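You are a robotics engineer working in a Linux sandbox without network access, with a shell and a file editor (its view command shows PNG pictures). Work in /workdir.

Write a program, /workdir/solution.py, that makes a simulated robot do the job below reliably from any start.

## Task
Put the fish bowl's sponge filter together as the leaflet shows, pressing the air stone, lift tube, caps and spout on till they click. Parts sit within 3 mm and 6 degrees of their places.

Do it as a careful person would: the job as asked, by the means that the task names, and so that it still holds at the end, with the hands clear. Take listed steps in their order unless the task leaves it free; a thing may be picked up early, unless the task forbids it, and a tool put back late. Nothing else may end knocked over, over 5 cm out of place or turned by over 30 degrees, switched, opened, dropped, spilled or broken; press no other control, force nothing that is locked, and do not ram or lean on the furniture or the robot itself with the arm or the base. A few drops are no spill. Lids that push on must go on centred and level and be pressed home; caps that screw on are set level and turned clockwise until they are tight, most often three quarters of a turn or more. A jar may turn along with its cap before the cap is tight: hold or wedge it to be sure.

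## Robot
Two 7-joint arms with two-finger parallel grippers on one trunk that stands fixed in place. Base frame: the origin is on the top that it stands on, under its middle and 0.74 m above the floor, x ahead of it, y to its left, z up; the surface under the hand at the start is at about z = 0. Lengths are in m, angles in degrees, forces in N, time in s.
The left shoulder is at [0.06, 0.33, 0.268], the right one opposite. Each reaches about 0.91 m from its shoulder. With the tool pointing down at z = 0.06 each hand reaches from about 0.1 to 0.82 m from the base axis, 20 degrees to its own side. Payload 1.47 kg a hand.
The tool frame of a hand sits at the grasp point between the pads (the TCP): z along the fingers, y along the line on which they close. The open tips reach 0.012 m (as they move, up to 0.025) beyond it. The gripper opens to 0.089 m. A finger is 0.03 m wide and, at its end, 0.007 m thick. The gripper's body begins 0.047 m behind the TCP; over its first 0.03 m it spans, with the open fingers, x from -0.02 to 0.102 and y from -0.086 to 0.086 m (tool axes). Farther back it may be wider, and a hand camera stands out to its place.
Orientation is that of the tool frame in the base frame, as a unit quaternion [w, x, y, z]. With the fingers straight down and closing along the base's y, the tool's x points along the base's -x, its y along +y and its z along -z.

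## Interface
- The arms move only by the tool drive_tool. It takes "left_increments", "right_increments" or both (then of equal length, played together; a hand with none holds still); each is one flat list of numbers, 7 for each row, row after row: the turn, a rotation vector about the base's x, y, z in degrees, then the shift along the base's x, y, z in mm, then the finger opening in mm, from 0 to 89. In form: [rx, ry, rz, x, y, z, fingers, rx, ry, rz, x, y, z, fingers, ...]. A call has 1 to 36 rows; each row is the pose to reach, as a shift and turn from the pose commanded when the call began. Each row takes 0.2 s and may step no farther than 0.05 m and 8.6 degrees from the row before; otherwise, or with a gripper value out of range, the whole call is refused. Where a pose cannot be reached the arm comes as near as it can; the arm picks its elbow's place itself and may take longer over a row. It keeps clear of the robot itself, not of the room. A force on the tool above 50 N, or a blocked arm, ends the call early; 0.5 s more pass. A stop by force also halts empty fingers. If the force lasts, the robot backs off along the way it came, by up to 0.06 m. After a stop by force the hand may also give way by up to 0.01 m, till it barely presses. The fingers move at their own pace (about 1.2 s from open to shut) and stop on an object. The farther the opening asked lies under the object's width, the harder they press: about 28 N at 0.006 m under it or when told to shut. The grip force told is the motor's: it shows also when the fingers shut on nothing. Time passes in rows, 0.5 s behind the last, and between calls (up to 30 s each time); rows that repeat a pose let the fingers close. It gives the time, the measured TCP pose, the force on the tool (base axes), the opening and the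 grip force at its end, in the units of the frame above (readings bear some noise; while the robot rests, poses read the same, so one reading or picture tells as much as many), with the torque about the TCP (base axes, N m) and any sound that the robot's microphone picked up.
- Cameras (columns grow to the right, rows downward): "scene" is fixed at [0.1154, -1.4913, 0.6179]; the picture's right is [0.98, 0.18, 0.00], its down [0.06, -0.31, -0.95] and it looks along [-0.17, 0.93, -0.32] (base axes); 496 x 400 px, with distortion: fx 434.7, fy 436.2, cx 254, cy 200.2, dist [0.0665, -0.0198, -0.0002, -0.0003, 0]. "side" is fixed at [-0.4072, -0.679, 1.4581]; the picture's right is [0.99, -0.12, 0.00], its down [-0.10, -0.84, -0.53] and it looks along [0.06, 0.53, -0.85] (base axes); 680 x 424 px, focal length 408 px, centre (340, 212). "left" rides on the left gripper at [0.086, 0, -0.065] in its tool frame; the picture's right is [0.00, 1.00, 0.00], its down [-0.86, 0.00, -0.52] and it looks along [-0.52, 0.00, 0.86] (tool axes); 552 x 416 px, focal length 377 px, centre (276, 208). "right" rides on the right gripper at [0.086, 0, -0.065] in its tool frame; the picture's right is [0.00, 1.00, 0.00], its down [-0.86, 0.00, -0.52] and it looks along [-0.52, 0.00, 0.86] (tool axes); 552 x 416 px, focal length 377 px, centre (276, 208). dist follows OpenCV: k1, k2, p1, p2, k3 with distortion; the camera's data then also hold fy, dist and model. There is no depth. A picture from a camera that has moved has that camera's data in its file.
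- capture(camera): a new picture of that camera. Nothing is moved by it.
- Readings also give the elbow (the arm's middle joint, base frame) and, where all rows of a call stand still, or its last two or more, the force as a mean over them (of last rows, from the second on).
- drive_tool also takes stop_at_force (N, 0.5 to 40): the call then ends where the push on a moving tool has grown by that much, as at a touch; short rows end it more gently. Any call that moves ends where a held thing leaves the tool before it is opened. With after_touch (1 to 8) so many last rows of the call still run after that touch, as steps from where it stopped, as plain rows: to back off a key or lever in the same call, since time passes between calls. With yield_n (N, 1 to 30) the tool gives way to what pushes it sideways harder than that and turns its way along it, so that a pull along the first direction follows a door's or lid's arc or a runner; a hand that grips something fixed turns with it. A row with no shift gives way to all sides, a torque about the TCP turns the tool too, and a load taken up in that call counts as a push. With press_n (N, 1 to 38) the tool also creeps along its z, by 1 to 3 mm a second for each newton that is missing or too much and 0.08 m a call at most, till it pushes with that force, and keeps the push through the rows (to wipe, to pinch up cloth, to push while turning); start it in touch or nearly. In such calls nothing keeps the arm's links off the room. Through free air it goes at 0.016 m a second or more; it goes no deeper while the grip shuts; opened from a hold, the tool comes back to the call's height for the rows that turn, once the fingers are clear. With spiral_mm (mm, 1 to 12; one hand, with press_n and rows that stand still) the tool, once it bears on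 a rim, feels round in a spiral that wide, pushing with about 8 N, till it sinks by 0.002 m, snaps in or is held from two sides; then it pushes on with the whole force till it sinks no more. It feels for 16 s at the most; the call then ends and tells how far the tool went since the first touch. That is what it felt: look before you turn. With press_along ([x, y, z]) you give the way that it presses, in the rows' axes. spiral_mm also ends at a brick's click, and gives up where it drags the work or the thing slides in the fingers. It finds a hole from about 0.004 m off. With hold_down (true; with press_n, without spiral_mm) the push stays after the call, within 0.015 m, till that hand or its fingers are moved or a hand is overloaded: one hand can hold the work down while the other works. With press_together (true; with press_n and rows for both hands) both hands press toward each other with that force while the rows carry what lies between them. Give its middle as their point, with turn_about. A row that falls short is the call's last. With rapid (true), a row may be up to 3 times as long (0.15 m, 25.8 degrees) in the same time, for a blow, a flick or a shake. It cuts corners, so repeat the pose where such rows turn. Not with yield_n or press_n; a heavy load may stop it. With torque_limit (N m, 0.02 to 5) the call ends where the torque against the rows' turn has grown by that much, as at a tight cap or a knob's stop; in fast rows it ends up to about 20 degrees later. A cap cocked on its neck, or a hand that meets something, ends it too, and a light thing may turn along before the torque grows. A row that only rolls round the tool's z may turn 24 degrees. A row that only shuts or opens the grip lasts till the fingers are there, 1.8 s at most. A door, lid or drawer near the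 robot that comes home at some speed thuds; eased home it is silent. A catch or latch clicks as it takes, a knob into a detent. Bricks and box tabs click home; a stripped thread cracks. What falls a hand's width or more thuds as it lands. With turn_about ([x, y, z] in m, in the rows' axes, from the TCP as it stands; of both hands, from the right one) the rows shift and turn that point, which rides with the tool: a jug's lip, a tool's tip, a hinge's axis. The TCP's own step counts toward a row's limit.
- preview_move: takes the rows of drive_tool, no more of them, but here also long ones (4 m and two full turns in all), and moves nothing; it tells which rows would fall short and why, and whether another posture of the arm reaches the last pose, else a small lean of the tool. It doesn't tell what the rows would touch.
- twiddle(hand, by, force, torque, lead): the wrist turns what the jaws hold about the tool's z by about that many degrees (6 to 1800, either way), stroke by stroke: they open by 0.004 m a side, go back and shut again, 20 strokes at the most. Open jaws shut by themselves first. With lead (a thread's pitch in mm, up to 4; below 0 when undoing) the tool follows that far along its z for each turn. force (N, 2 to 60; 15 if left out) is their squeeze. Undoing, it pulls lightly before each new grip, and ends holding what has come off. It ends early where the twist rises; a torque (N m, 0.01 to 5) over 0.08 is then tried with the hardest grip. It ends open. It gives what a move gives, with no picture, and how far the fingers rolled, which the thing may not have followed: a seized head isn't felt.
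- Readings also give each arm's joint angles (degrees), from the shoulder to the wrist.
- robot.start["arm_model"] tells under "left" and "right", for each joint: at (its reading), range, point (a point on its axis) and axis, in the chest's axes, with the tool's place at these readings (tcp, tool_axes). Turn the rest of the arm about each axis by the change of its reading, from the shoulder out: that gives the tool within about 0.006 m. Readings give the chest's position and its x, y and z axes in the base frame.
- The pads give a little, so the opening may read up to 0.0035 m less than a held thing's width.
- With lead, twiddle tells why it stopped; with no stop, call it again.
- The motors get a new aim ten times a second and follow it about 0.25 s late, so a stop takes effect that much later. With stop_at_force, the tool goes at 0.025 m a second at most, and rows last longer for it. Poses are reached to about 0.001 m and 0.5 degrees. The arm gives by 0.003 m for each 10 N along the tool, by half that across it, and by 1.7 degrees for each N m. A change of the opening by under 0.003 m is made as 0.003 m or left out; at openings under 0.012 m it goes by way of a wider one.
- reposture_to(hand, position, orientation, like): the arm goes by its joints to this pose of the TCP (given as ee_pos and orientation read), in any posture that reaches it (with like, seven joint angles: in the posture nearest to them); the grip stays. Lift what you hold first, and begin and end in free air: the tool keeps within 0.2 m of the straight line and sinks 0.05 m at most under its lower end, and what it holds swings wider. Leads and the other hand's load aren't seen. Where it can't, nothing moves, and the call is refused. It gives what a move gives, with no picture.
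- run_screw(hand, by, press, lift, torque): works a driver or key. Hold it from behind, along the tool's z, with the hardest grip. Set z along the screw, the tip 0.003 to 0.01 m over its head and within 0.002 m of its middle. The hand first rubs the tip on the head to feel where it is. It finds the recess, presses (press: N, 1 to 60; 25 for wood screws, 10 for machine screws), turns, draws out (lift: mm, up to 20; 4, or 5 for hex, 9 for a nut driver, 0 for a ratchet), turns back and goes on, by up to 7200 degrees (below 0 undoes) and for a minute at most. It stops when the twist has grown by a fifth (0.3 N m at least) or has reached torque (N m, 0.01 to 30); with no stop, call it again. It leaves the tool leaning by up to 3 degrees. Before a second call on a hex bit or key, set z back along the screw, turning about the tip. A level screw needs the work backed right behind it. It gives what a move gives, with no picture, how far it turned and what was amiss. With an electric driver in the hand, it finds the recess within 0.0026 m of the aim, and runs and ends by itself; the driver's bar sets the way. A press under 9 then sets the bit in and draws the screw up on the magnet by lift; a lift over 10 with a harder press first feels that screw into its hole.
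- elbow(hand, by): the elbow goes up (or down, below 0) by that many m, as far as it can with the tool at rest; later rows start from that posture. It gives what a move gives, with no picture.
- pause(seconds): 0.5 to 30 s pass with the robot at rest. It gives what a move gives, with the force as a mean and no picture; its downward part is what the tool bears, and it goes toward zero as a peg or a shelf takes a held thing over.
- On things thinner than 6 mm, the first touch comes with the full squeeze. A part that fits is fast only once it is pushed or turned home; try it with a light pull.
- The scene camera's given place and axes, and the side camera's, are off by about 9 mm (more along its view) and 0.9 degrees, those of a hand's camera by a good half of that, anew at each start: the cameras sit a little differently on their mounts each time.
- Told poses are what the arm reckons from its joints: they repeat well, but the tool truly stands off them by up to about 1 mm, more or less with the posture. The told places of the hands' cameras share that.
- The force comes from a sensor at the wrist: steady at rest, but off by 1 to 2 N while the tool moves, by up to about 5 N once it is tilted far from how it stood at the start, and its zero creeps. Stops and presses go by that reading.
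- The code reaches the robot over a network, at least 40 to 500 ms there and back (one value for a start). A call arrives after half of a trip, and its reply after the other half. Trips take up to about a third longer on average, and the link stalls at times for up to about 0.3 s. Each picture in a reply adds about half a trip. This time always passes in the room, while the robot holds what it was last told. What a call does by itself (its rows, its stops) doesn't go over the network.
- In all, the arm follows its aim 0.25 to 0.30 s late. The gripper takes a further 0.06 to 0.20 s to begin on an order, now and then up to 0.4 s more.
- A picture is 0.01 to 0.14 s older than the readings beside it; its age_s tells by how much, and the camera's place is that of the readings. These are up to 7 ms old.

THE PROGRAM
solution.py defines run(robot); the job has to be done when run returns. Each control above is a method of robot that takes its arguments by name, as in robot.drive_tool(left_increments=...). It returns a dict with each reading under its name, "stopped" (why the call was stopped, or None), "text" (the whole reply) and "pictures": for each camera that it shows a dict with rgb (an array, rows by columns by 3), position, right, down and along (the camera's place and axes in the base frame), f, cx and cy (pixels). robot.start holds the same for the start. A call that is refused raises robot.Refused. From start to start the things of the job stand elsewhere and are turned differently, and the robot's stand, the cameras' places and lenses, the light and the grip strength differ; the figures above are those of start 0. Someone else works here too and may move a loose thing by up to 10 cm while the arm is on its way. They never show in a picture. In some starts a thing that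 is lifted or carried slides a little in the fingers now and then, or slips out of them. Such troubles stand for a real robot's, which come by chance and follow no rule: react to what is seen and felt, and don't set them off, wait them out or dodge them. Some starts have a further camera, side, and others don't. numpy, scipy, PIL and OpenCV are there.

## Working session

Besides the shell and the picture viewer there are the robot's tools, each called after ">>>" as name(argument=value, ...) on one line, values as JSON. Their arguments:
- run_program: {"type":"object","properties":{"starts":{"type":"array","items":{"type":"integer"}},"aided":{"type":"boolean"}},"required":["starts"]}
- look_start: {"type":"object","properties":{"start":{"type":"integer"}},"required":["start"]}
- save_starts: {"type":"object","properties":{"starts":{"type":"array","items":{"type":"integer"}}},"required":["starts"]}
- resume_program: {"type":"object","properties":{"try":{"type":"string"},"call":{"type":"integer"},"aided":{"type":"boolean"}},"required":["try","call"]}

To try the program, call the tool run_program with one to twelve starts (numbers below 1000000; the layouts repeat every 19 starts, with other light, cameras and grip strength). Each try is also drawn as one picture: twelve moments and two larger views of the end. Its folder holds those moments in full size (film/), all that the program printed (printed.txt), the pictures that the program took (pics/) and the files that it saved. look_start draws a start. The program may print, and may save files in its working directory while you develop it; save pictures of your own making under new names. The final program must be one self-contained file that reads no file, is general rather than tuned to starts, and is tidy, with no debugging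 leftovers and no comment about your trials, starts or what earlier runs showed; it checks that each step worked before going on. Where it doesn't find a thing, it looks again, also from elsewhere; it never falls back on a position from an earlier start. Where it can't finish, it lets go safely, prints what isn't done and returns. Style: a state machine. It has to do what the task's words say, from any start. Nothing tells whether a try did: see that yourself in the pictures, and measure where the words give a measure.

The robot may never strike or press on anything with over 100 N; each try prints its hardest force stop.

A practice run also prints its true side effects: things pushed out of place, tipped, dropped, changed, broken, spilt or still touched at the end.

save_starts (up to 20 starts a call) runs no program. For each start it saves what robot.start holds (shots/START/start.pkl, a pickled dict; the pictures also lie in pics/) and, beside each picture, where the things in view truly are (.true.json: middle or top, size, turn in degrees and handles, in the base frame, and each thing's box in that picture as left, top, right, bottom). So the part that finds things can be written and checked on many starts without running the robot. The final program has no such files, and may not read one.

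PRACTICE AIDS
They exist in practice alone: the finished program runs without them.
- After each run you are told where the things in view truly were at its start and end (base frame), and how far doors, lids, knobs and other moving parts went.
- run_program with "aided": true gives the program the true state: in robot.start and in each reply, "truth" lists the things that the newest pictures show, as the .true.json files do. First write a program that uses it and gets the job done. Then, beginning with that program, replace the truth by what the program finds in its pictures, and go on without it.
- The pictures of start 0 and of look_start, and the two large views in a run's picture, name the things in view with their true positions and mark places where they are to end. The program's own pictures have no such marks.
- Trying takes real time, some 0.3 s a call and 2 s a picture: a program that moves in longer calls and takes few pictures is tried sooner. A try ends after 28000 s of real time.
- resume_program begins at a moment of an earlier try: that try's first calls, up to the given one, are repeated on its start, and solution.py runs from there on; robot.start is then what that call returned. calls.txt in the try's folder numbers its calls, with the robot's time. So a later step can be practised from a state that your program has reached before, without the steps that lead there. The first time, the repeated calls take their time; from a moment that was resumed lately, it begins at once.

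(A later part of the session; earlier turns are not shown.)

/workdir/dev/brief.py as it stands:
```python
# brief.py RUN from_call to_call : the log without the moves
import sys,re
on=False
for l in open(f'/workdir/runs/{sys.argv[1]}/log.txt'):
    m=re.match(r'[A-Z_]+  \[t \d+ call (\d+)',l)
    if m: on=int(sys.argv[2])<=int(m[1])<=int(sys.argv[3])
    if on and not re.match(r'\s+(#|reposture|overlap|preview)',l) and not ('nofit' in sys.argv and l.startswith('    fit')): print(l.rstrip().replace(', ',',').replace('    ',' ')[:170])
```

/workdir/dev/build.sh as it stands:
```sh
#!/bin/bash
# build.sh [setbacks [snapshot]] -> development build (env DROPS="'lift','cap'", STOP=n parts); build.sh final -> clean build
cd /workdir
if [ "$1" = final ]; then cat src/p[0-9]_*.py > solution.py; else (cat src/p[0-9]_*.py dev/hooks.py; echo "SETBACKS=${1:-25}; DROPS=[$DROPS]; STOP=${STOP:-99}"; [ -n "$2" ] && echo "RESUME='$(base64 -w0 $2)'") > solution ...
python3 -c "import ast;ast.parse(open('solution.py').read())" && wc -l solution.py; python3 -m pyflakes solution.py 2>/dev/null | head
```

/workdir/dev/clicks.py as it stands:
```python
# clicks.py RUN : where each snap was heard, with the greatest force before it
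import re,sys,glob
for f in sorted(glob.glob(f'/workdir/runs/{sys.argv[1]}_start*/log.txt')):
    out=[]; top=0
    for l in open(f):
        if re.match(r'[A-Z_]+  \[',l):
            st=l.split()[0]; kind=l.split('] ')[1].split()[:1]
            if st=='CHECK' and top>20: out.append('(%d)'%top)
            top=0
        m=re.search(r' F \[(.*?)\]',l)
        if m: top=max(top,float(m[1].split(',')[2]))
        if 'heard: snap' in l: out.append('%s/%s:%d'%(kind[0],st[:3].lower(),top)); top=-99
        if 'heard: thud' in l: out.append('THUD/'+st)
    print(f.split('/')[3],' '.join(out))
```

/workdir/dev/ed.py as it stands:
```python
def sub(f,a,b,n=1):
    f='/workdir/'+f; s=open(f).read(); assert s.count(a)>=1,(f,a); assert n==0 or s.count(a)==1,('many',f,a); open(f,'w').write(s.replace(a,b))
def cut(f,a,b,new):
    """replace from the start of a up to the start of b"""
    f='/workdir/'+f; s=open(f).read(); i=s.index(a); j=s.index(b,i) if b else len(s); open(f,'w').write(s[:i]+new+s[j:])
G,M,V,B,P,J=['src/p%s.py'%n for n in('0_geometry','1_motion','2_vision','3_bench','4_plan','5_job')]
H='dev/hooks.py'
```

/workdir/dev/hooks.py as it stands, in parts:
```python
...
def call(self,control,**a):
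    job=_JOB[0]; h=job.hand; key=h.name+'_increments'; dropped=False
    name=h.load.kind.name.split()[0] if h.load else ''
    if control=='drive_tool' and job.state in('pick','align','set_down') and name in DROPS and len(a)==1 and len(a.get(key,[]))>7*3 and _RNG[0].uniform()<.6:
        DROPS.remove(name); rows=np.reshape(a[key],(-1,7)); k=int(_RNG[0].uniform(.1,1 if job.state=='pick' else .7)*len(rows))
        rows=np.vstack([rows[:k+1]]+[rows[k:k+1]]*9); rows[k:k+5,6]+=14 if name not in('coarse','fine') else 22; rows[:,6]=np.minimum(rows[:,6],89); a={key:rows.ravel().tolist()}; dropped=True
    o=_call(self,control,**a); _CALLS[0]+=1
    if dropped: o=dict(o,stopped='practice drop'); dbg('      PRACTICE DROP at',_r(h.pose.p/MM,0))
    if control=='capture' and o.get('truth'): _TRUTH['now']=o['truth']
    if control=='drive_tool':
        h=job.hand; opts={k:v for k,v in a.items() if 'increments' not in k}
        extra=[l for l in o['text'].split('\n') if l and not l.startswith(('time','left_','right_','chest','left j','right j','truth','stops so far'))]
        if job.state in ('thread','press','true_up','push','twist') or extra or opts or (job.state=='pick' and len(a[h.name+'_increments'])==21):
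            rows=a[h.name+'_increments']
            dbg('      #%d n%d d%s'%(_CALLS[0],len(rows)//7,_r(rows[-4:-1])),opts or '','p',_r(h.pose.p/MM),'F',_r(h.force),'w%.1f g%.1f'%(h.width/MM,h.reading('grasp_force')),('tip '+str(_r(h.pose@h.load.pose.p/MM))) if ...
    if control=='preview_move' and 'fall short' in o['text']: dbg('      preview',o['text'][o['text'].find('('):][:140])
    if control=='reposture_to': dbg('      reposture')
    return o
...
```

```bash
cd /workdir; cat > /tmp/e.py <<'E'
exec(open('/workdir/dev/ed.py').read())
sub(H,"k=int(_RNG[0].uniform(.1,1 if job.state=='pick' else .7)*len(rows))","k=int(_RNG[0].uniform(*((.7,1) if job.state=='pick' else (.1,.8)))*len(rows))")
sub(H,"rows[k:k+5,6]+=14","rows[k:k+7,6]+=14")
E
python3 /tmp/e.py; DROPS="'air','lift','strainer','coarse','fine','cap','spout'" dev/build.sh 40
```

```text
2611 solution.py
```

>>> run_program(starts=[82,83,84,85,86,87,88,89], aided=true)

```text
start 82: the program ran to its end; ended at 1340 s after 822 calls; force stops 0; side effects: none; picture: runs/036_start82/film.png
truly, at the start (base frame, m): strainer tube middle [0.415, 0.13, 0.055], turned -90.0 degrees; coarse filter sponge middle [0.382, 0.283, 0.025], turned 142.0 degrees; fine filter sponge middle [0.484, -0.246, 0.02], turned -44.0 degrees; strainer tube middle [0.355, 0.13, 0.055], turned -90.0 degrees; coarse filter sponge middle [0.272, 0.223, 0.025], turned 162.0 degrees; fine filter sponge middle [0.23, 0.121, 0.02], turned -151.0 degrees; air stone middle [0.257, -0.252, 0.005], turned 91.0 degrees; lift tube middle [0.415, -0.08, 0.058], turned -90.0 degrees; filter spout middle [0.302, 0.001, 0.023], turned -165.0 degrees; strainer cap middle [0.462, 0.163, 0.016], turned 40.0 degrees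; filter foot middle [0.386, 0.025, 0.028], turned -90.0 degrees; beige work board middle [0.36, 0.025, 0.014], turned -90.0 degrees; filter leaflet middle [0.604, 0.048, 0.133], turned -87.0 degrees; candle cup middle [0.36, 0.345, 0.026], turned -90.0 degrees; candle cup middle [0.44, 0.345, 0.026], turned -90.0 degrees; candle cup middle [0.28, 0.345, 0.026], turned -90.0 degrees
truly, at the end (base frame, m): strainer tube middle [0.38, -0.008, 0.061], turned -1.0 degrees; coarse filter sponge middle [0.379, -0.008, 0.051], turned -176.0 degrees; fine filter sponge middle [0.379, -0.008, 0.082], turned 76.0 degrees; strainer tube middle [0.38, 0.059, 0.061], turned 28.0 degrees; coarse filter sponge middle [0.379, 0.059, 0.051], turned -28.0 degrees; fine filter sponge middle [0.38, 0.06, 0.082], turned 112.0 degrees; air stone middle [0.38, 0.025, 0.052], turned 177.0 degrees; lift tube middle [0.38, 0.025, 0.082], turned 63.0 degrees; filter spout middle [0.372, 0.025, 0.137], turned -90.0 degrees; strainer cap middle [0.38, -0.008, 0.105], turned -163.0 degrees; crystal ball middle [0.28, 0.83, 0.028], turned -90.0 degrees; pink candle middle [0.27, 0.588, 0.059], turned -90.0 degrees; crystal ball middle [0.36, 0.83, 0.028], turned -90.0 degrees; green candle middle [0.27, 0.543, 0.059], turned -90.0 degrees; candle block middle [0.27, 0.543, 0.022], turned -90.0 degrees; cream candle middle [0.27, 0.498, 0.059], turned -90.0 degrees
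pick: the hand was stopped as it rose
recover: the air stone is no longer between the fingers
air stone fitted
align: the left arm was stopped on its way
recover: the lift tube is no longer between the fingers
lift tube fitted
align: the right arm was stopped on its way
recover: the strainer tube is no longer between the fingers
check: the strainer tube is not in its place
strainer tube fitted
strainer tube fitted
pick: the hand was stopped as it rose
recover: the coarse sponge is no longer between the fingers
coarse sponge fitted
coarse sponge fitted
pick: the hand was stopped as it rose
recover: the fine sponge is no longer between the fingers
fine sponge fitted
fine sponge fitted
pick: the hand was stopped as it rose
recover: the cap is no longer between the fingers
cap fitted
cap fitted
pick: the hand was stopped as it rose
recover: the spout is no longer between the fingers
spout fitted
the filter is put together

start 83: the program ran to its end; ended at 1922 s after 943 calls; force stops 0; side effects: none; picture: runs/036_start83/film.png
truly, at the start (base frame, m): strainer tube middle [0.415, 0.23, 0.055], turned -90.0 degrees; coarse filter sponge middle [0.227, 0.361, 0.02], turned 95.0 degrees; fine filter sponge middle [0.369, -0.131, 0.025], turned -118.0 degrees; strainer tube middle [0.355, 0.23, 0.055], turned -90.0 degrees; coarse filter sponge middle [0.369, 0.35, 0.025], turned 95.0 degrees; fine filter sponge middle [0.231, 0.191, 0.02], turned 26.0 degrees; air stone middle [0.485, 0.283, 0.005], turned -65.0 degrees; lift tube middle [0.415, 0.02, 0.058], turned -90.0 degrees; filter spout middle [0.219, -0.093, 0.011], turned -92.0 degrees; strainer cap middle [0.3, 0.107, 0.016], turned 86.0 degrees; strainer cap middle [0.468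, 0.35, 0.016], turned -158.0 degrees; candle cup middle [0.44, 0.445, 0.026], turned -90.0 degrees; candle cup middle [0.36, 0.445, 0.026], turned -90.0 degrees; drip dish middle [0.45, 0.52, 0.016], turned -90.0 degrees; drip dish middle [0.365, 0.52, 0.016], turned -90.0 degrees; filter foot middle [0.386, 0.125, 0.028], turned -90.0 degrees
truly, at the end (base frame, m): strainer tube middle [0.38, 0.093, 0.061], turned 66.0 degrees; coarse filter sponge middle [0.38, 0.093, 0.051], turned 49.0 degrees; fine filter sponge middle [0.38, 0.093, 0.082], turned -60.0 degrees; strainer tube middle [0.38, 0.16, 0.061], turned -179.0 degrees; coarse filter sponge middle [0.381, 0.161, 0.051], turned -18.0 degrees; fine filter sponge middle [0.381, 0.161, 0.082], turned 116.0 degrees; lift tube middle [0.38, 0.126, 0.082], turned 75.0 degrees; filter spout middle [0.372, 0.126, 0.137], turned -91.0 degrees; strainer cap middle [0.38, 0.16, 0.105], turned -2.0 degrees; strainer cap middle [0.38, 0.093, 0.105], turned 25.0 degrees; pink candle middle [0.27, 0.688, 0.059], turned -90.0 degrees; green candle middle [0.27, 0.643, 0.059], turned -90.0 degrees; cream candle middle [0.27, 0.598, 0.059], turned -90.0 degrees; crystal ball middle [0.28, 0.93, 0.028], turned -90.0 degrees; candle block middle [0.27, 0.643, 0.022], turned -90.0 degrees; dark green work board middle [0.36, 0.725, 0.005], turned -90.0 degrees
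pick: the hand was stopped as it rose
recover: the air stone is no longer between the fingers
pick: the hand was stopped as it rose
recover: the cap is no longer between the fingers
air stone fitted
lift tube fitted
pick: the hand was stopped as it rose
recover: the strainer tube is no longer between the fingers
strainer tube fitted
strainer tube fitted
pick: the hand was stopped as it rose
recover: the coarse sponge is no longer between the fingers
coarse sponge fitted
coarse sponge fitted
pick: the hand was stopped as it rose
align: the fine sponge is no longer between the fingers
check: the fine sponge is not in its place
pick: the fine sponge is no longer under the hand
fine sponge fitted
fine sponge fitted
cap fitted
cap fitted
pick: the hand was stopped as it rose
recover: the spout is no longer between the fingers
spout fitted
the filter is put together

start 84: the program ran to its end; ended at 1387 s after 743 calls; force stops 0; side effects: none; picture: runs/036_start84/film.png
truly, at the start (base frame, m): strainer tube middle [0.415, 0.13, 0.055], turned -90.0 degrees; coarse filter sponge middle [0.305, -0.033, 0.025], turned -8.0 degrees; fine filter sponge middle [0.453, -0.133, 0.025], turned 51.0 degrees; strainer tube middle [0.355, 0.13, 0.055], turned -90.0 degrees; coarse filter sponge middle [0.379, 0.195, 0.025], turned -36.0 degrees; fine filter sponge middle [0.253, -0.196, 0.025], turned 129.0 degrees; lift tube middle [0.415, -0.08, 0.058], turned -90.0 degrees; filter spout middle [0.366, -0.26, 0.011], turned 45.0 degrees; strainer cap middle [0.262, 0.069, 0.016], turned 19.0 degrees; strainer cap middle [0.243, 0.149, 0.013], turned -113.0 degrees; filter foot middle [0.386, 0.025, 0.028], turned -90.0 degrees; filter leaflet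 middle [0.603, 0.022, 0.133], turned -88.0 degrees; candle cup middle [0.44, 0.345, 0.026], turned -90.0 degrees; candle cup middle [0.36, 0.345, 0.026], turned -90.0 degrees; beige work board middle [0.36, 0.025, 0.014], turned -90.0 degrees; candle cup middle [0.28, 0.345, 0.026], turned -90.0 degrees
truly, at the end (base frame, m): strainer tube middle [0.381, -0.007, 0.061], turned 1.0 degrees; coarse filter sponge middle [0.382, 0.06, 0.051], turned -60.0 degrees; fine filter sponge middle [0.382, 0.06, 0.082], turned -60.0 degrees; strainer tube middle [0.381, 0.061, 0.061], turned -179.0 degrees; coarse filter sponge middle [0.381, -0.006, 0.051], turned -132.0 degrees; fine filter sponge middle [0.381, -0.006, 0.082], turned 27.0 degrees; lift tube middle [0.381, 0.027, 0.082], turned 1.0 degrees; filter spout middle [0.373, 0.027, 0.137], turned -91.0 degrees; strainer cap middle [0.381, 0.061, 0.105], turned -92.0 degrees; strainer cap middle [0.381, -0.007, 0.105], turned 170.0 degrees; crystal ball middle [0.28, 0.83, 0.028], turned -90.0 degrees; pink candle middle [0.27, 0.588, 0.059], turned -90.0 degrees; crystal ball middle [0.36, 0.83, 0.028], turned -90.0 degrees; candle block middle [0.27, 0.543, 0.022], turned -90.0 degrees; dark green work board middle [0.36, 0.625, 0.005], turned -90.0 degrees; crystal ball middle [0.44, 0.83, 0.028], turned -90.0 degrees
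set_down: the left arm was stopped on its way
recover: the air stone is no longer between the fingers
air stone fitted
pick: the hand was stopped as it rose
recover: the lift tube is no longer between the fingers
lift tube fitted
pick: the hand was stopped as it rose
recover: the strainer tube is no longer between the fingers
strainer tube fitted
strainer tube fitted
pick: the hand was stopped as it rose
recover: the coarse sponge is no longer between the fingers
coarse sponge fitted
coarse sponge fitted
align: the right arm was stopped on its way
recover: the fine sponge is no longer between the fingers
fine sponge fitted
fine sponge fitted
pick: the hand was stopped as it rose
recover: the cap is no longer between the fingers
cap fitted
cap fitted
pick: the hand was stopped as it rose
recover: the spout is no longer between the fingers
spout fitted
the filter is put together

start 85: the program ran to its end; ended at 1732 s after 935 calls; force stops 0; side effects: none; picture: runs/036_start85/film.png
truly, at the start (base frame, m): strainer tube middle [0.365, 0.18, 0.055], turned -90.0 degrees; coarse filter sponge middle [0.257, 0.301, 0.025], turned 149.0 degrees; fine filter sponge middle [0.409, -0.254, 0.016], turned 178.0 degrees; strainer tube middle [0.305, 0.18, 0.055], turned -90.0 degrees; coarse filter sponge middle [0.219, 0.091, 0.025], turned -124.0 degrees; fine filter sponge middle [0.297, -0.201, 0.021], turned 157.0 degrees; air stone middle [0.241, 0.241, 0.014], turned 126.0 degrees; lift tube middle [0.365, -0.03, 0.058], turned -90.0 degrees; filter spout middle [0.18, -0.02, 0.014], turned -17.0 degrees; strainer cap middle [0.246, 0.03, 0.016], turned -7.0 degrees; strainer cap middle [0.182, -0.1, 0.007], turned 18.0 degrees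; filter leaflet middle [0.544, 0.063, 0.133], turned -93.0 degrees; filter foot middle [0.336, 0.075, 0.028], turned -90.0 degrees; beige work board middle [0.31, 0.075, 0.014], turned -90.0 degrees; candle cup middle [0.39, 0.395, 0.026], turned -90.0 degrees; candle cup middle [0.31, 0.395, 0.026], turned -90.0 degrees
truly, at the end (base frame, m): strainer tube middle [0.33, 0.043, 0.061], turned 13.0 degrees; coarse filter sponge middle [0.329, 0.043, 0.051], turned 73.0 degrees; fine filter sponge middle [0.329, 0.043, 0.082], turned 16.0 degrees; strainer tube middle [0.33, 0.11, 0.061], turned 176.0 degrees; coarse filter sponge middle [0.33, 0.11, 0.051], turned 169.0 degrees; fine filter sponge middle [0.33, 0.11, 0.082], turned 109.0 degrees; lift tube middle [0.33, 0.077, 0.082], turned 90.0 degrees; filter spout middle [0.321, 0.076, 0.137], turned -88.0 degrees; strainer cap middle [0.33, 0.11, 0.105], turned -112.0 degrees; strainer cap middle [0.33, 0.043, 0.105], turned 49.0 degrees; pink candle middle [0.22, 0.638, 0.059], turned -90.0 degrees; crystal ball middle [0.23, 0.88, 0.028], turned -90.0 degrees; green candle middle [0.22, 0.593, 0.059], turned -90.0 degrees; crystal ball middle [0.31, 0.88, 0.028], turned -90.0 degrees; cream candle middle [0.22, 0.548, 0.059], turned -90.0 degrees; candle block middle [0.22, 0.593, 0.022], turned -90.0 degrees
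pick: the hand was stopped as it rose
recover: the air stone is no longer between the fingers
air stone fitted
pick: the hand was stopped as it rose
recover: the lift tube is no longer between the fingers
lift tube fitted
pick: the hand was stopped as it rose
recover: the strainer tube is no longer between the fingers
strainer tube fitted
strainer tube fitted
pick: the hand was stopped as it rose
recover: the coarse sponge is no longer between the fingers
pick: the coarse sponge is no longer under the hand
coarse sponge fitted
coarse sponge fitted
align: the left arm was stopped on its way
recover: the fine sponge is no longer between the fingers
fine sponge fitted
fine sponge fitted
align: the right arm was stopped on its way
recover: the cap is no longer between the fingers
check: the cap is not in its place
align: the cap is far out of line with its seat
cap fitted
cap fitted
pick: the hand was stopped as it rose
recover: the spout is no longer between the fingers
spout fitted
the filter is put together

start 86: the program ran to its end; ended at 1581 s after 782 calls; force stops 0; side effects: none; picture: runs/036_start86/film.png
truly, at the start (base frame, m): strainer tube middle [0.365, 0.13, 0.055], turned -90.0 degrees; coarse filter sponge middle [0.188, -0.007, 0.021], turned 26.0 degrees; fine filter sponge middle [0.347, -0.249, 0.021], turned -127.0 degrees; strainer tube middle [0.305, 0.13, 0.055], turned -90.0 degrees; coarse filter sponge middle [0.213, 0.225, 0.025], turned -123.0 degrees; fine filter sponge middle [0.189, -0.195, 0.022], turned -45.0 degrees; air stone middle [0.403, 0.245, 0.014], turned 2.0 degrees; lift tube middle [0.365, -0.08, 0.058], turned -90.0 degrees; filter spout middle [0.303, -0.141, 0.023], turned -13.0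 degrees; strainer cap middle [0.336, 0.276, 0.016], turned -4.0 degrees; strainer cap middle [0.228, -0.086, 0.016], turned 162.0 degrees; filter leaflet middle [0.547, 0.018, 0.133], turned -87.0 degrees; filter foot middle [0.336, 0.025, 0.028], turned -90.0 degrees; beige work board middle [0.31, 0.025, 0.014], turned -90.0 degrees; candle cup middle [0.31, 0.345, 0.026], turned -90.0 degrees; candle cup middle [0.39, 0.345, 0.026], turned -90.0 degrees
truly, at the end (base frame, m): strainer tube middle [0.33, -0.009, 0.061], turned 4.0 degrees; coarse filter sponge middle [0.331, 0.06, 0.051], turned 1.0 degrees; fine filter sponge middle [0.331, -0.009, 0.082], turned 59.0 degrees; strainer tube middle [0.33, 0.06, 0.061], turned -175.0 degrees; coarse filter sponge middle [0.33, -0.009, 0.051], turned 89.0 degrees; fine filter sponge middle [0.33, 0.06, 0.082], turned 31.0 degrees; lift tube middle [0.33, 0.025, 0.082], turned 0.0 degrees; filter spout middle [0.322, 0.026, 0.137], turned -91.0 degrees; strainer cap middle [0.33, -0.009, 0.105], turned -15.0 degrees; strainer cap middle [0.33, 0.06, 0.105], turned 60.0 degrees; pink candle middle [0.22, 0.588, 0.059], turned -90.0 degrees; crystal ball middle [0.39, 0.83, 0.028], turned -90.0 degrees; dark green work board middle [0.31, 0.625, 0.005], turned -90.0 degrees; candle holder base middle [0.35, 0.625, 0.105], turned -90.0 degrees
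pick: the hand was stopped as it rose
recover: the air stone is no longer between the fingers
air stone fitted
pick: the hand was stopped as it rose
recover: the lift tube is no longer between the fingers
lift tube fitted
strainer tube fitted
strainer tube fitted
align: the right arm was stopped on its way
recover: the coarse sponge is no longer between the fingers
coarse sponge fitted
coarse sponge fitted
fine sponge fitted
align: the left arm was stopped on its way
recover: the fine sponge is no longer between the fingers
check: the fine sponge is not in its place
fine sponge fitted
pick: the hand was stopped as it rose
recover: the cap is no longer between the fingers
cap fitted
cap fitted
pick: the hand was stopped as it rose
recover: the spout is no longer between the fingers
spout fitted
the filter is put together

start 87: the program ran to its end; ended at 1751 s after 1073 calls; force stops 0; side effects: none; picture: runs/036_start87/film.png
truly, at the start (base frame, m): strainer tube middle [0.365, 0.13, 0.055], turned -90.0 degrees; coarse filter sponge middle [0.342, 0.249, 0.025], turned 89.0 degrees; fine filter sponge middle [0.405, -0.216, 0.025], turned 159.0 degrees; strainer tube middle [0.305, 0.13, 0.055], turned -90.0 degrees; coarse filter sponge middle [0.203, 0.204, 0.025], turned -7.0 degrees; fine filter sponge middle [0.238, -0.146, 0.025], turned 51.0 degrees; air stone middle [0.36, 0.191, 0.014], turned -22.0 degrees; lift tube middle [0.365, -0.08, 0.058], turned -90.0 degrees; filter spout middle [0.227, -0.249, 0.014], turned -143.0 degrees; strainer cap middle [0.307, -0.166, 0.016], turned 46.0 degrees; strainer cap middle [0.291, 0.251, 0.016], turned 1.0 degrees; filter leaflet middle [0.539, 0.052, 0.133], turned -91.0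 degrees; candle cup middle [0.39, 0.345, 0.026], turned -90.0 degrees; filter foot middle [0.336, 0.025, 0.028], turned -90.0 degrees; candle cup middle [0.31, 0.345, 0.026], turned -90.0 degrees; beige work board middle [0.31, 0.025, 0.014], turned -90.0 degrees
truly, at the end (base frame, m): strainer tube middle [0.331, -0.007, 0.061], turned -153.0 degrees; coarse filter sponge middle [0.332, 0.06, 0.051], turned 12.0 degrees; fine filter sponge middle [0.331, -0.007, 0.082], turned 56.0 degrees; strainer tube middle [0.331, 0.06, 0.061], turned 171.0 degrees; coarse filter sponge middle [0.331, -0.007, 0.051], turned -61.0 degrees; fine filter sponge middle [0.332, 0.06, 0.082], turned -60.0 degrees; lift tube middle [0.331, 0.026, 0.082], turned 3.0 degrees; filter spout middle [0.323, 0.026, 0.137], turned -91.0 degrees; strainer cap middle [0.331, -0.007, 0.105], turned 76.0 degrees; strainer cap middle [0.331, 0.06, 0.105], turned -34.0 degrees; pink candle middle [0.22, 0.588, 0.059], turned -90.0 degrees; green candle middle [0.22, 0.543, 0.059], turned -90.0 degrees; dark green work board middle [0.31, 0.625, 0.005], turned -90.0 degrees; candle holder base middle [0.35, 0.625, 0.105], turned -90.0 degrees
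set_down: the left arm was stopped on its way
recover: the air stone is no longer between the fingers
thread: the air stone does not go on
thread: the air stone does not go on
align: the right arm was stopped on its way
recover: the air stone is no longer between the fingers
air stone fitted
pick: the hand was stopped as it rose
recover: the lift tube is no longer between the fingers
lift tube fitted
pick: the hand was stopped as it rose
recover: the strainer tube is no longer between the fingers
strainer tube fitted
strainer tube fitted
coarse sponge fitted
pick: the hand was stopped as it rose
recover: the coarse sponge is no longer between the fingers
coarse sponge fitted
pick: the hand was stopped as it rose
align: the fine sponge is no longer between the fingers
check: the fine sponge is not in its place
fine sponge fitted
fine sponge fitted
align: the right arm was stopped on its way
recover: the cap is no longer between the fingers
cap fitted
cap fitted
align: the left arm was stopped on its way
recover: the spout is no longer between the fingers
spout fitted
the filter is put together

start 88: the program ran to its end; ended at 1518 s after 804 calls; force stops 0; side effects: none; picture: runs/036_start88/film.png
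truly, at the start (base frame, m): strainer tube middle [0.415, 0.08, 0.055], turned -90.0 degrees; coarse filter sponge middle [0.278, 0.129, 0.025], turned -93.0 degrees; fine filter sponge middle [0.511, -0.288, 0.016], turned 47.0 degrees; strainer tube middle [0.355, 0.08, 0.055], turned -90.0 degrees; coarse filter sponge middle [0.308, 0.197, 0.025], turned -109.0 degrees; fine filter sponge middle [0.293, -0.217, 0.025], turned -151.0 degrees; air stone middle [0.256, -0.002, 0.014], turned 21.0 degrees; lift tube middle [0.415, -0.13, 0.058], turned -90.0 degrees; filter spout middle [0.229, -0.107, 0.014], turned -40.0 degrees; strainer cap middle [0.423, 0.241, 0.013], turned 104.0 degrees; strainer cap middle [0.243, 0.2, 0.012], turned -120.0 degrees; filter foot middle [0.386, -0.025, 0.028], turned -90.0 degrees; filter leaflet middle [0.59, -0.012, 0.133], turned -88.0 degrees; beige work board middle [0.36, -0.025, 0.014], turned -90.0 degrees; candle cup middle [0.36, 0.295, 0.026], turned -90.0 degrees; candle cup middle [0.44, 0.295, 0.026], turned -90.0 degrees
truly, at the end (base frame, m): strainer tube middle [0.379, -0.058, 0.061], turned -1.0 degrees; coarse filter sponge middle [0.38, 0.009, 0.051], turned -173.0 degrees; fine filter sponge middle [0.379, -0.058, 0.082], turned -98.0 degrees; strainer tube middle [0.38, 0.009, 0.061], turned -179.0 degrees; coarse filter sponge middle [0.379, -0.058, 0.051], turned -91.0 degrees; fine filter sponge middle [0.38, 0.009, 0.082], turned 134.0 degrees; lift tube middle [0.38, -0.025, 0.082], turned 15.0 degrees; filter spout middle [0.371, -0.025, 0.137], turned -91.0 degrees; strainer cap middle [0.379, -0.058, 0.105], turned 135.0 degrees; strainer cap middle [0.38, 0.009, 0.105], turned 89.0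 degrees; crystal ball middle [0.28, 0.78, 0.028], turned -90.0 degrees; crystal ball middle [0.36, 0.78, 0.028], turned -90.0 degrees; pink candle middle [0.27, 0.538, 0.059], turned -90.0 degrees; green candle middle [0.27, 0.493, 0.059], turned -90.0 degrees; crystal ball middle [0.44, 0.78, 0.028], turned -90.0 degrees
pick: the hand was stopped as it rose
recover: the air stone is no longer between the fingers
air stone fitted
lift tube fitted
pick: the hand was stopped as it rose
recover: the strainer tube is no longer between the fingers
strainer tube fitted
strainer tube fitted
pick: the hand was stopped as it rose
recover: the coarse sponge is no longer between the fingers
coarse sponge fitted
coarse sponge fitted
align: the left arm was stopped on its way
recover: the fine sponge is no longer between the fingers
fine sponge fitted
pick: the fine sponge is no longer under the hand
fine sponge fitted
pick: the hand was stopped as it rose
recover: the cap is no longer between the fingers
cap fitted
cap fitted
pick: the hand was stopped as it rose
recover: the spout is no longer between the fingers
spout fitted
the filter is put together

start 89: the program ran to its end; ended at 1770 s after 1015 calls; force stops 0; side effects: none; picture: runs/036_start89/film.png
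truly, at the start (base frame, m): strainer tube middle [0.365, 0.23, 0.055], turned -90.0 degrees; coarse filter sponge middle [0.343, 0.366, 0.025], turned 167.0 degrees; fine filter sponge middle [0.372, -0.191, 0.016], turned 17.0 degrees; strainer tube middle [0.305, 0.23, 0.055], turned -90.0 degrees; coarse filter sponge middle [0.27, 0.304, 0.025], turned -22.0 degrees; fine filter sponge middle [0.279, -0.143, 0.022], turned 105.0 degrees; air stone middle [0.187, -0.12, 0.005], turned 178.0 degrees; lift tube middle [0.365, 0.02, 0.058], turned -90.0 degrees; filter spout middle [0.226, 0.04, 0.023], turned 10.0 degrees; strainer cap middle [0.243, 0.11, 0.016], turned 163.0 degrees; strainer cap middle [0.215, 0.212, 0.016], turned -46.0 degrees; filter leaflet middle [0.536, 0.106, 0.133], turned -89.0 degrees; candle cup middle [0.39, 0.445, 0.026], turned -90.0 degrees; filter foot middle [0.336, 0.125, 0.028], turned -90.0 degrees; candle cup middle [0.31, 0.445, 0.026], turned -90.0 degrees; beige work board middle [0.31, 0.125, 0.014], turned -90.0 degrees
truly, at the end (base frame, m): strainer tube middle [0.33, 0.157, 0.061], turned 173.0 degrees; coarse filter sponge middle [0.331, 0.089, 0.051], turned -131.0 degrees; fine filter sponge middle [0.33, 0.089, 0.082], turned -89.0 degrees; strainer tube middle [0.331, 0.089, 0.061], turned -116.0 degrees; coarse filter sponge middle [0.33, 0.157, 0.051], turned -116.0 degrees; fine filter sponge middle [0.33, 0.157, 0.082], turned -5.0 degrees; lift tube middle [0.33, 0.123, 0.082], turned 95.0 degrees; filter spout middle [0.322, 0.123, 0.137], turned -90.0 degrees; strainer cap middle [0.33, 0.157, 0.105], turned 92.0 degrees; strainer cap middle [0.331, 0.089, 0.105], turned -165.0 degrees; pink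 candle middle [0.22, 0.688, 0.059], turned -90.0 degrees; green candle middle [0.22, 0.643, 0.059], turned -90.0 degrees; cream candle middle [0.22, 0.598, 0.059], turned -90.0 degrees; crystal ball middle [0.23, 0.93, 0.028], turned -90.0 degrees; candle block middle [0.22, 0.643, 0.022], turned -90.0 degrees; dark green work board middle [0.31, 0.725, 0.005], turned -90.0 degrees
pick: the hand was stopped as it rose
recover: the air stone is no longer between the fingers
air stone fitted
pick: the hand was stopped as it rose
recover: the lift tube is no longer between the fingers
lift tube fitted
pick: the hand was stopped as it rose
recover: the strainer tube is no longer between the fingers
pick: the grip on the strainer tube is 19 mm wide
pick: the grip on the strainer tube is 19 mm wide
strainer tube fitted
pick: the grip on the strainer tube is 19 mm wide
pick: the grip on the strainer tube is 19 mm wide
pick: the grip on the strainer tube is 19 mm wide
pick: the grip on the strainer tube is 19 mm wide
clear_away: the fingers can't get at the strainer tube
pick: the grip on the strainer tube is 19 mm wide
pick: the grip on the strainer tube is 19 mm wide
pick: the grip on the strainer tube is 19 mm wide
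strainer tube fitted
pick: the hand was stopped as it rose
recover: the coarse sponge is no longer between the fingers
coarse sponge fitted
coarse sponge fitted
pick: the hand was stopped as it rose
align: the fine sponge is no longer between the fingers
check: the fine sponge is not in its place
fine sponge fitted
fine sponge fitted
pick: the hand was stopped as it rose
recover: the cap is no longer between the fingers
cap fitted
cap fitted
spout fitted
the filter is put together
```

```bash
cd /workdir; OMP_NUM_THREADS=1 python3 dev/end.py 036 | cut -c1-200; python3 dev/clicks.py 036; python3 dev/brief.py 036_start89 0 5000 nofit | grep -B8 -A1 "19 mm wide" | grep "locate\|truth\|plan \|TROUB\|^INSPECT" | cut -c1-150 | head -34
```

```text
036_start82 foot -90.0 [(cap 105 -1) (cap 105 1) (coar 51 -1) (coar 51 1) (fine 82 -1) (fine 82 1) (lift 82 0) (spou 137 0 -90.0) (ston 52 0) (stra 61 -1) (stra 61 1)]
036_start83 foot -90.0 [(cap 105 -1) (cap 105 1) (coar 51 -1) (coar 51 1) (fine 82 -1) (fine 82 1) (lift 82 0) (spou 137 0 -91.0) (ston 52 0) (stra 61 -1) (stra 61 1)]
036_start84 foot -90.0 [(cap 105 -1) (cap 105 1) (coar 51 -1) (coar 51 1) (fine 82 -1) (fine 82 1) (lift 82 0) (spou 137 0 -91.0) (stra 61 -1) (stra 61 1)]
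036_start85 foot -90.0 [(cap 105 -1) (cap 105 1) (coar 51 -1) (coar 51 1) (fine 82 -1) (fine 82 1) (lift 82 0) (spou 137 0 -88.0) (ston 52 0) (stra 61 -1) (stra 61 1)]
036_start86 foot -90.0 [(cap 105 -1) (cap 105 1) (coar 51 -1) (coar 51 1) (fine 82 -1) (fine 82 1) (lift 82 0) (spou 137 0 -91.0) (stra 61 -1) (stra 61 1)]
036_start87 foot -90.0 [(cap 105 -1) (cap 105 1) (coar 51 -1) (coar 51 1) (fine 82 -1) (fine 82 1) (lift 82 0) (spou 137 0 -91.0) (stra 61 -1) (stra 61 1)]
036_start88 foot -91.0 [(cap 105 -1) (cap 105 1) (coar 51 -1) (coar 51 1) (fine 82 -1) (fine 82 1) (lift 82 0) (spou 137 0 -91.0) (ston 52 0) (stra 61 -1) (stra 61 1)]
036_start89 foot -89.0 [(cap 105 -1) (cap 105 1) (coar 51 -1) (coar 51 1) (fine 82 -1) (fine 82 1) (lift 82 0) (spou 137 0 -90.0) (ston 52 0) (stra 61 -1) (stra 61 1)]
036_start82 air/pre:13 lift/pre:19 cap/pre:16 (23) cap/pus:25 (24) spout/pus:31
036_start83 air/pre:15 lift/pre:13 cap/pre:21 cap/pre:13 spout/pre:26
036_start84 air/pre:12 lift/pre:12 cap/pre:18 cap/pre:16 spout/pre:18
036_start85 air/pre:15 (20) lift/pus:27 cap/pre:16 cap/pre:18 (22) spout/pus:29
036_start86 air/pre:14 lift/pus:20 cap/pre:21 cap/pre:18 spout/pus:23
036_start87 (47) air/pus:16 lift/pre:20 cap/pre:22 cap/pre:13 THUD/ALIGN spout/pre:28
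036_start88 air/pre:13 lift/pre:28 cap/pre:24 cap/pre:21 spout/pre:16
036_start89 air/pre:12 lift/pre:20 cap/pre:11 cap/pre:26 spout/pre:34
INSPECT  [t 417 call 233 pic 46 right] strainer tube
 locate strainer tube [335.3,228.3,64.6] tilt 43 worth 0.61
 truth [([368.0,230.0,55.0],4,-90.0),([330.0,229.0,59.0],40,-92.0)]
 plan right rest[0.32,-0.05]90 cost 7.3 g0.0 w14+14 lean 18/30 yaw 174/-60 fall 4 held [26.4,0.0,1.9] cpu 3.8
  TROUBLE the grip on the strainer tube is 19 mm wide
INSPECT  [t 465 call 260 pic 52 right] strainer tube
 locate strainer tube [340.2,200.9,28.7] tilt 72 worth 0.74
 truth [([365.0,230.0,55.0],0,-91.0),([340.0,201.0,29.0],107,76.0)]
 plan right rest[0.36,-0.13]90 cost 9.8 g0.5 w14+14 lean 12/30 yaw -27/120 fall 4 held [-21.7,0.0,30.0] cpu 3.7
  TROUBLE the grip on the strainer tube is 19 mm wide
 truth [([330.0,160.0,61.0],0,168.0),([339.0,201.0,29.0],107,77.0)]
INSPECT  [t 566 call 317 pic 63 right] strainer tube
 locate strainer tube [339.1,201.1,28.4] tilt 107 worth 0.71
 truth [([330.0,160.0,61.0],0,168.0),([339.0,201.0,29.0],107,77.0)]
 plan right rest[0.36,-0.13]90 cost 9.5 g0.7 w14+14 lean 8/25 yaw 155/-60 fall 2 held [24.6,-0.0,29.7] cpu 3.7
  TROUBLE the grip on the strainer tube is 19 mm wide
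INSPECT  [t 609 call 344 pic 69 right] strainer tube
 locate strainer tube [340.0,200.6,28.8] tilt 72 worth 0.71
 truth [([330.0,160.0,61.0],0,168.0),([340.0,201.0,29.0],107,76.0)]
 plan right rest[0.36,-0.13]90 cost 9.8 g0.5 w14+14 lean 12/30 yaw -25/120 fall 4 held [-21.7,-0.0,30.0] cpu 3.7
  TROUBLE the grip on the strainer tube is 19 mm wide
INSPECT  [t 662 call 377 pic 75 right] strainer tube
 locate strainer tube [338.9,201.3,28.5] tilt 107 worth 0.72
 truth [([330.0,160.0,61.0],0,168.0),([339.0,201.0,29.0],107,74.0)]
 plan right rest[0.36,-0.13]90 cost 12.4 g0.7 w14+14 lean 13/30 yaw -25/120 fall 4 held [-23.7,0.0,31.4] cpu 3.7
  TROUBLE the grip on the strainer tube is 19 mm wide
INSPECT  [t 723 call 411 pic 81 right] strainer tube
 locate strainer tube [338.3,201.4,28.4] tilt 107 worth 0.74
 truth [([330.0,160.0,61.0],0,168.0),([339.0,201.0,29.0],107,73.0)]
 plan right rest[0.36,-0.13]90 cost 12.1 g0.7 w14+14 lean 8/25 yaw 155/-60 fall 2 held [24.6,-0.0,29.7] cpu 3.6
  TROUBLE the grip on the strainer tube is 19 mm wide
INSPECT  [t 860 call 483 pic 96 right] strainer tube
 locate strainer tube [338.3,200.5,28.4] tilt 72 worth 0.72
 truth [([330.0,160.0,61.0],0,168.0),([338.0,201.0,29.0],107,73.0)]
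```

View /tmp/end.png

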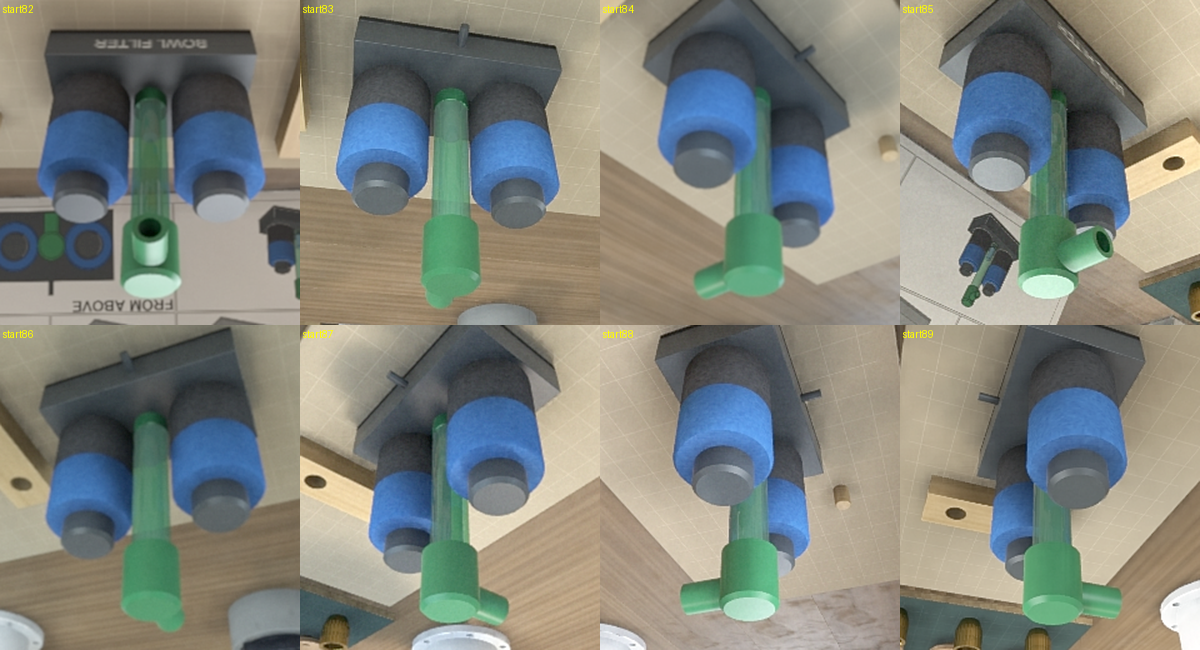

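```bash
cd /workdir && ls && wc -l src/* && cat dev/build.sh && diff -r src /tmp/src_035 && echo same
```

```text
data
dev
pics
runs
shots
showtruth.py
solution.py
src
start0
   404 src/p0_geometry.py
   376 src/p1_motion.py
   389 src/p2_vision.py
   233 src/p3_bench.py
   375 src/p4_plan.py
   722 src/p5_job.py
  2499 total
#!/bin/bash
# build.sh [setbacks [snapshot]] -> development build (env DROPS="'lift','cap'", STOP=n parts); build.sh final -> clean build
cd /workdir
if [ "$1" = final ]; then cat src/p[0-9]_*.py > solution.py; else (cat src/p[0-9]_*.py dev/hooks.py; echo "SETBACKS=${1:-25}; DROPS=[$DROPS]; STOP=${STOP:-99}"; [ -n "$2" ] && echo "RESUME='$(base64 -w0 $2)'") > solution.py; fi
python3 -c "import ast;ast.parse(open('solution.py').read())" && wc -l solution.py; python3 -m pyflakes solution.py 2>/dev/null | head
same
```

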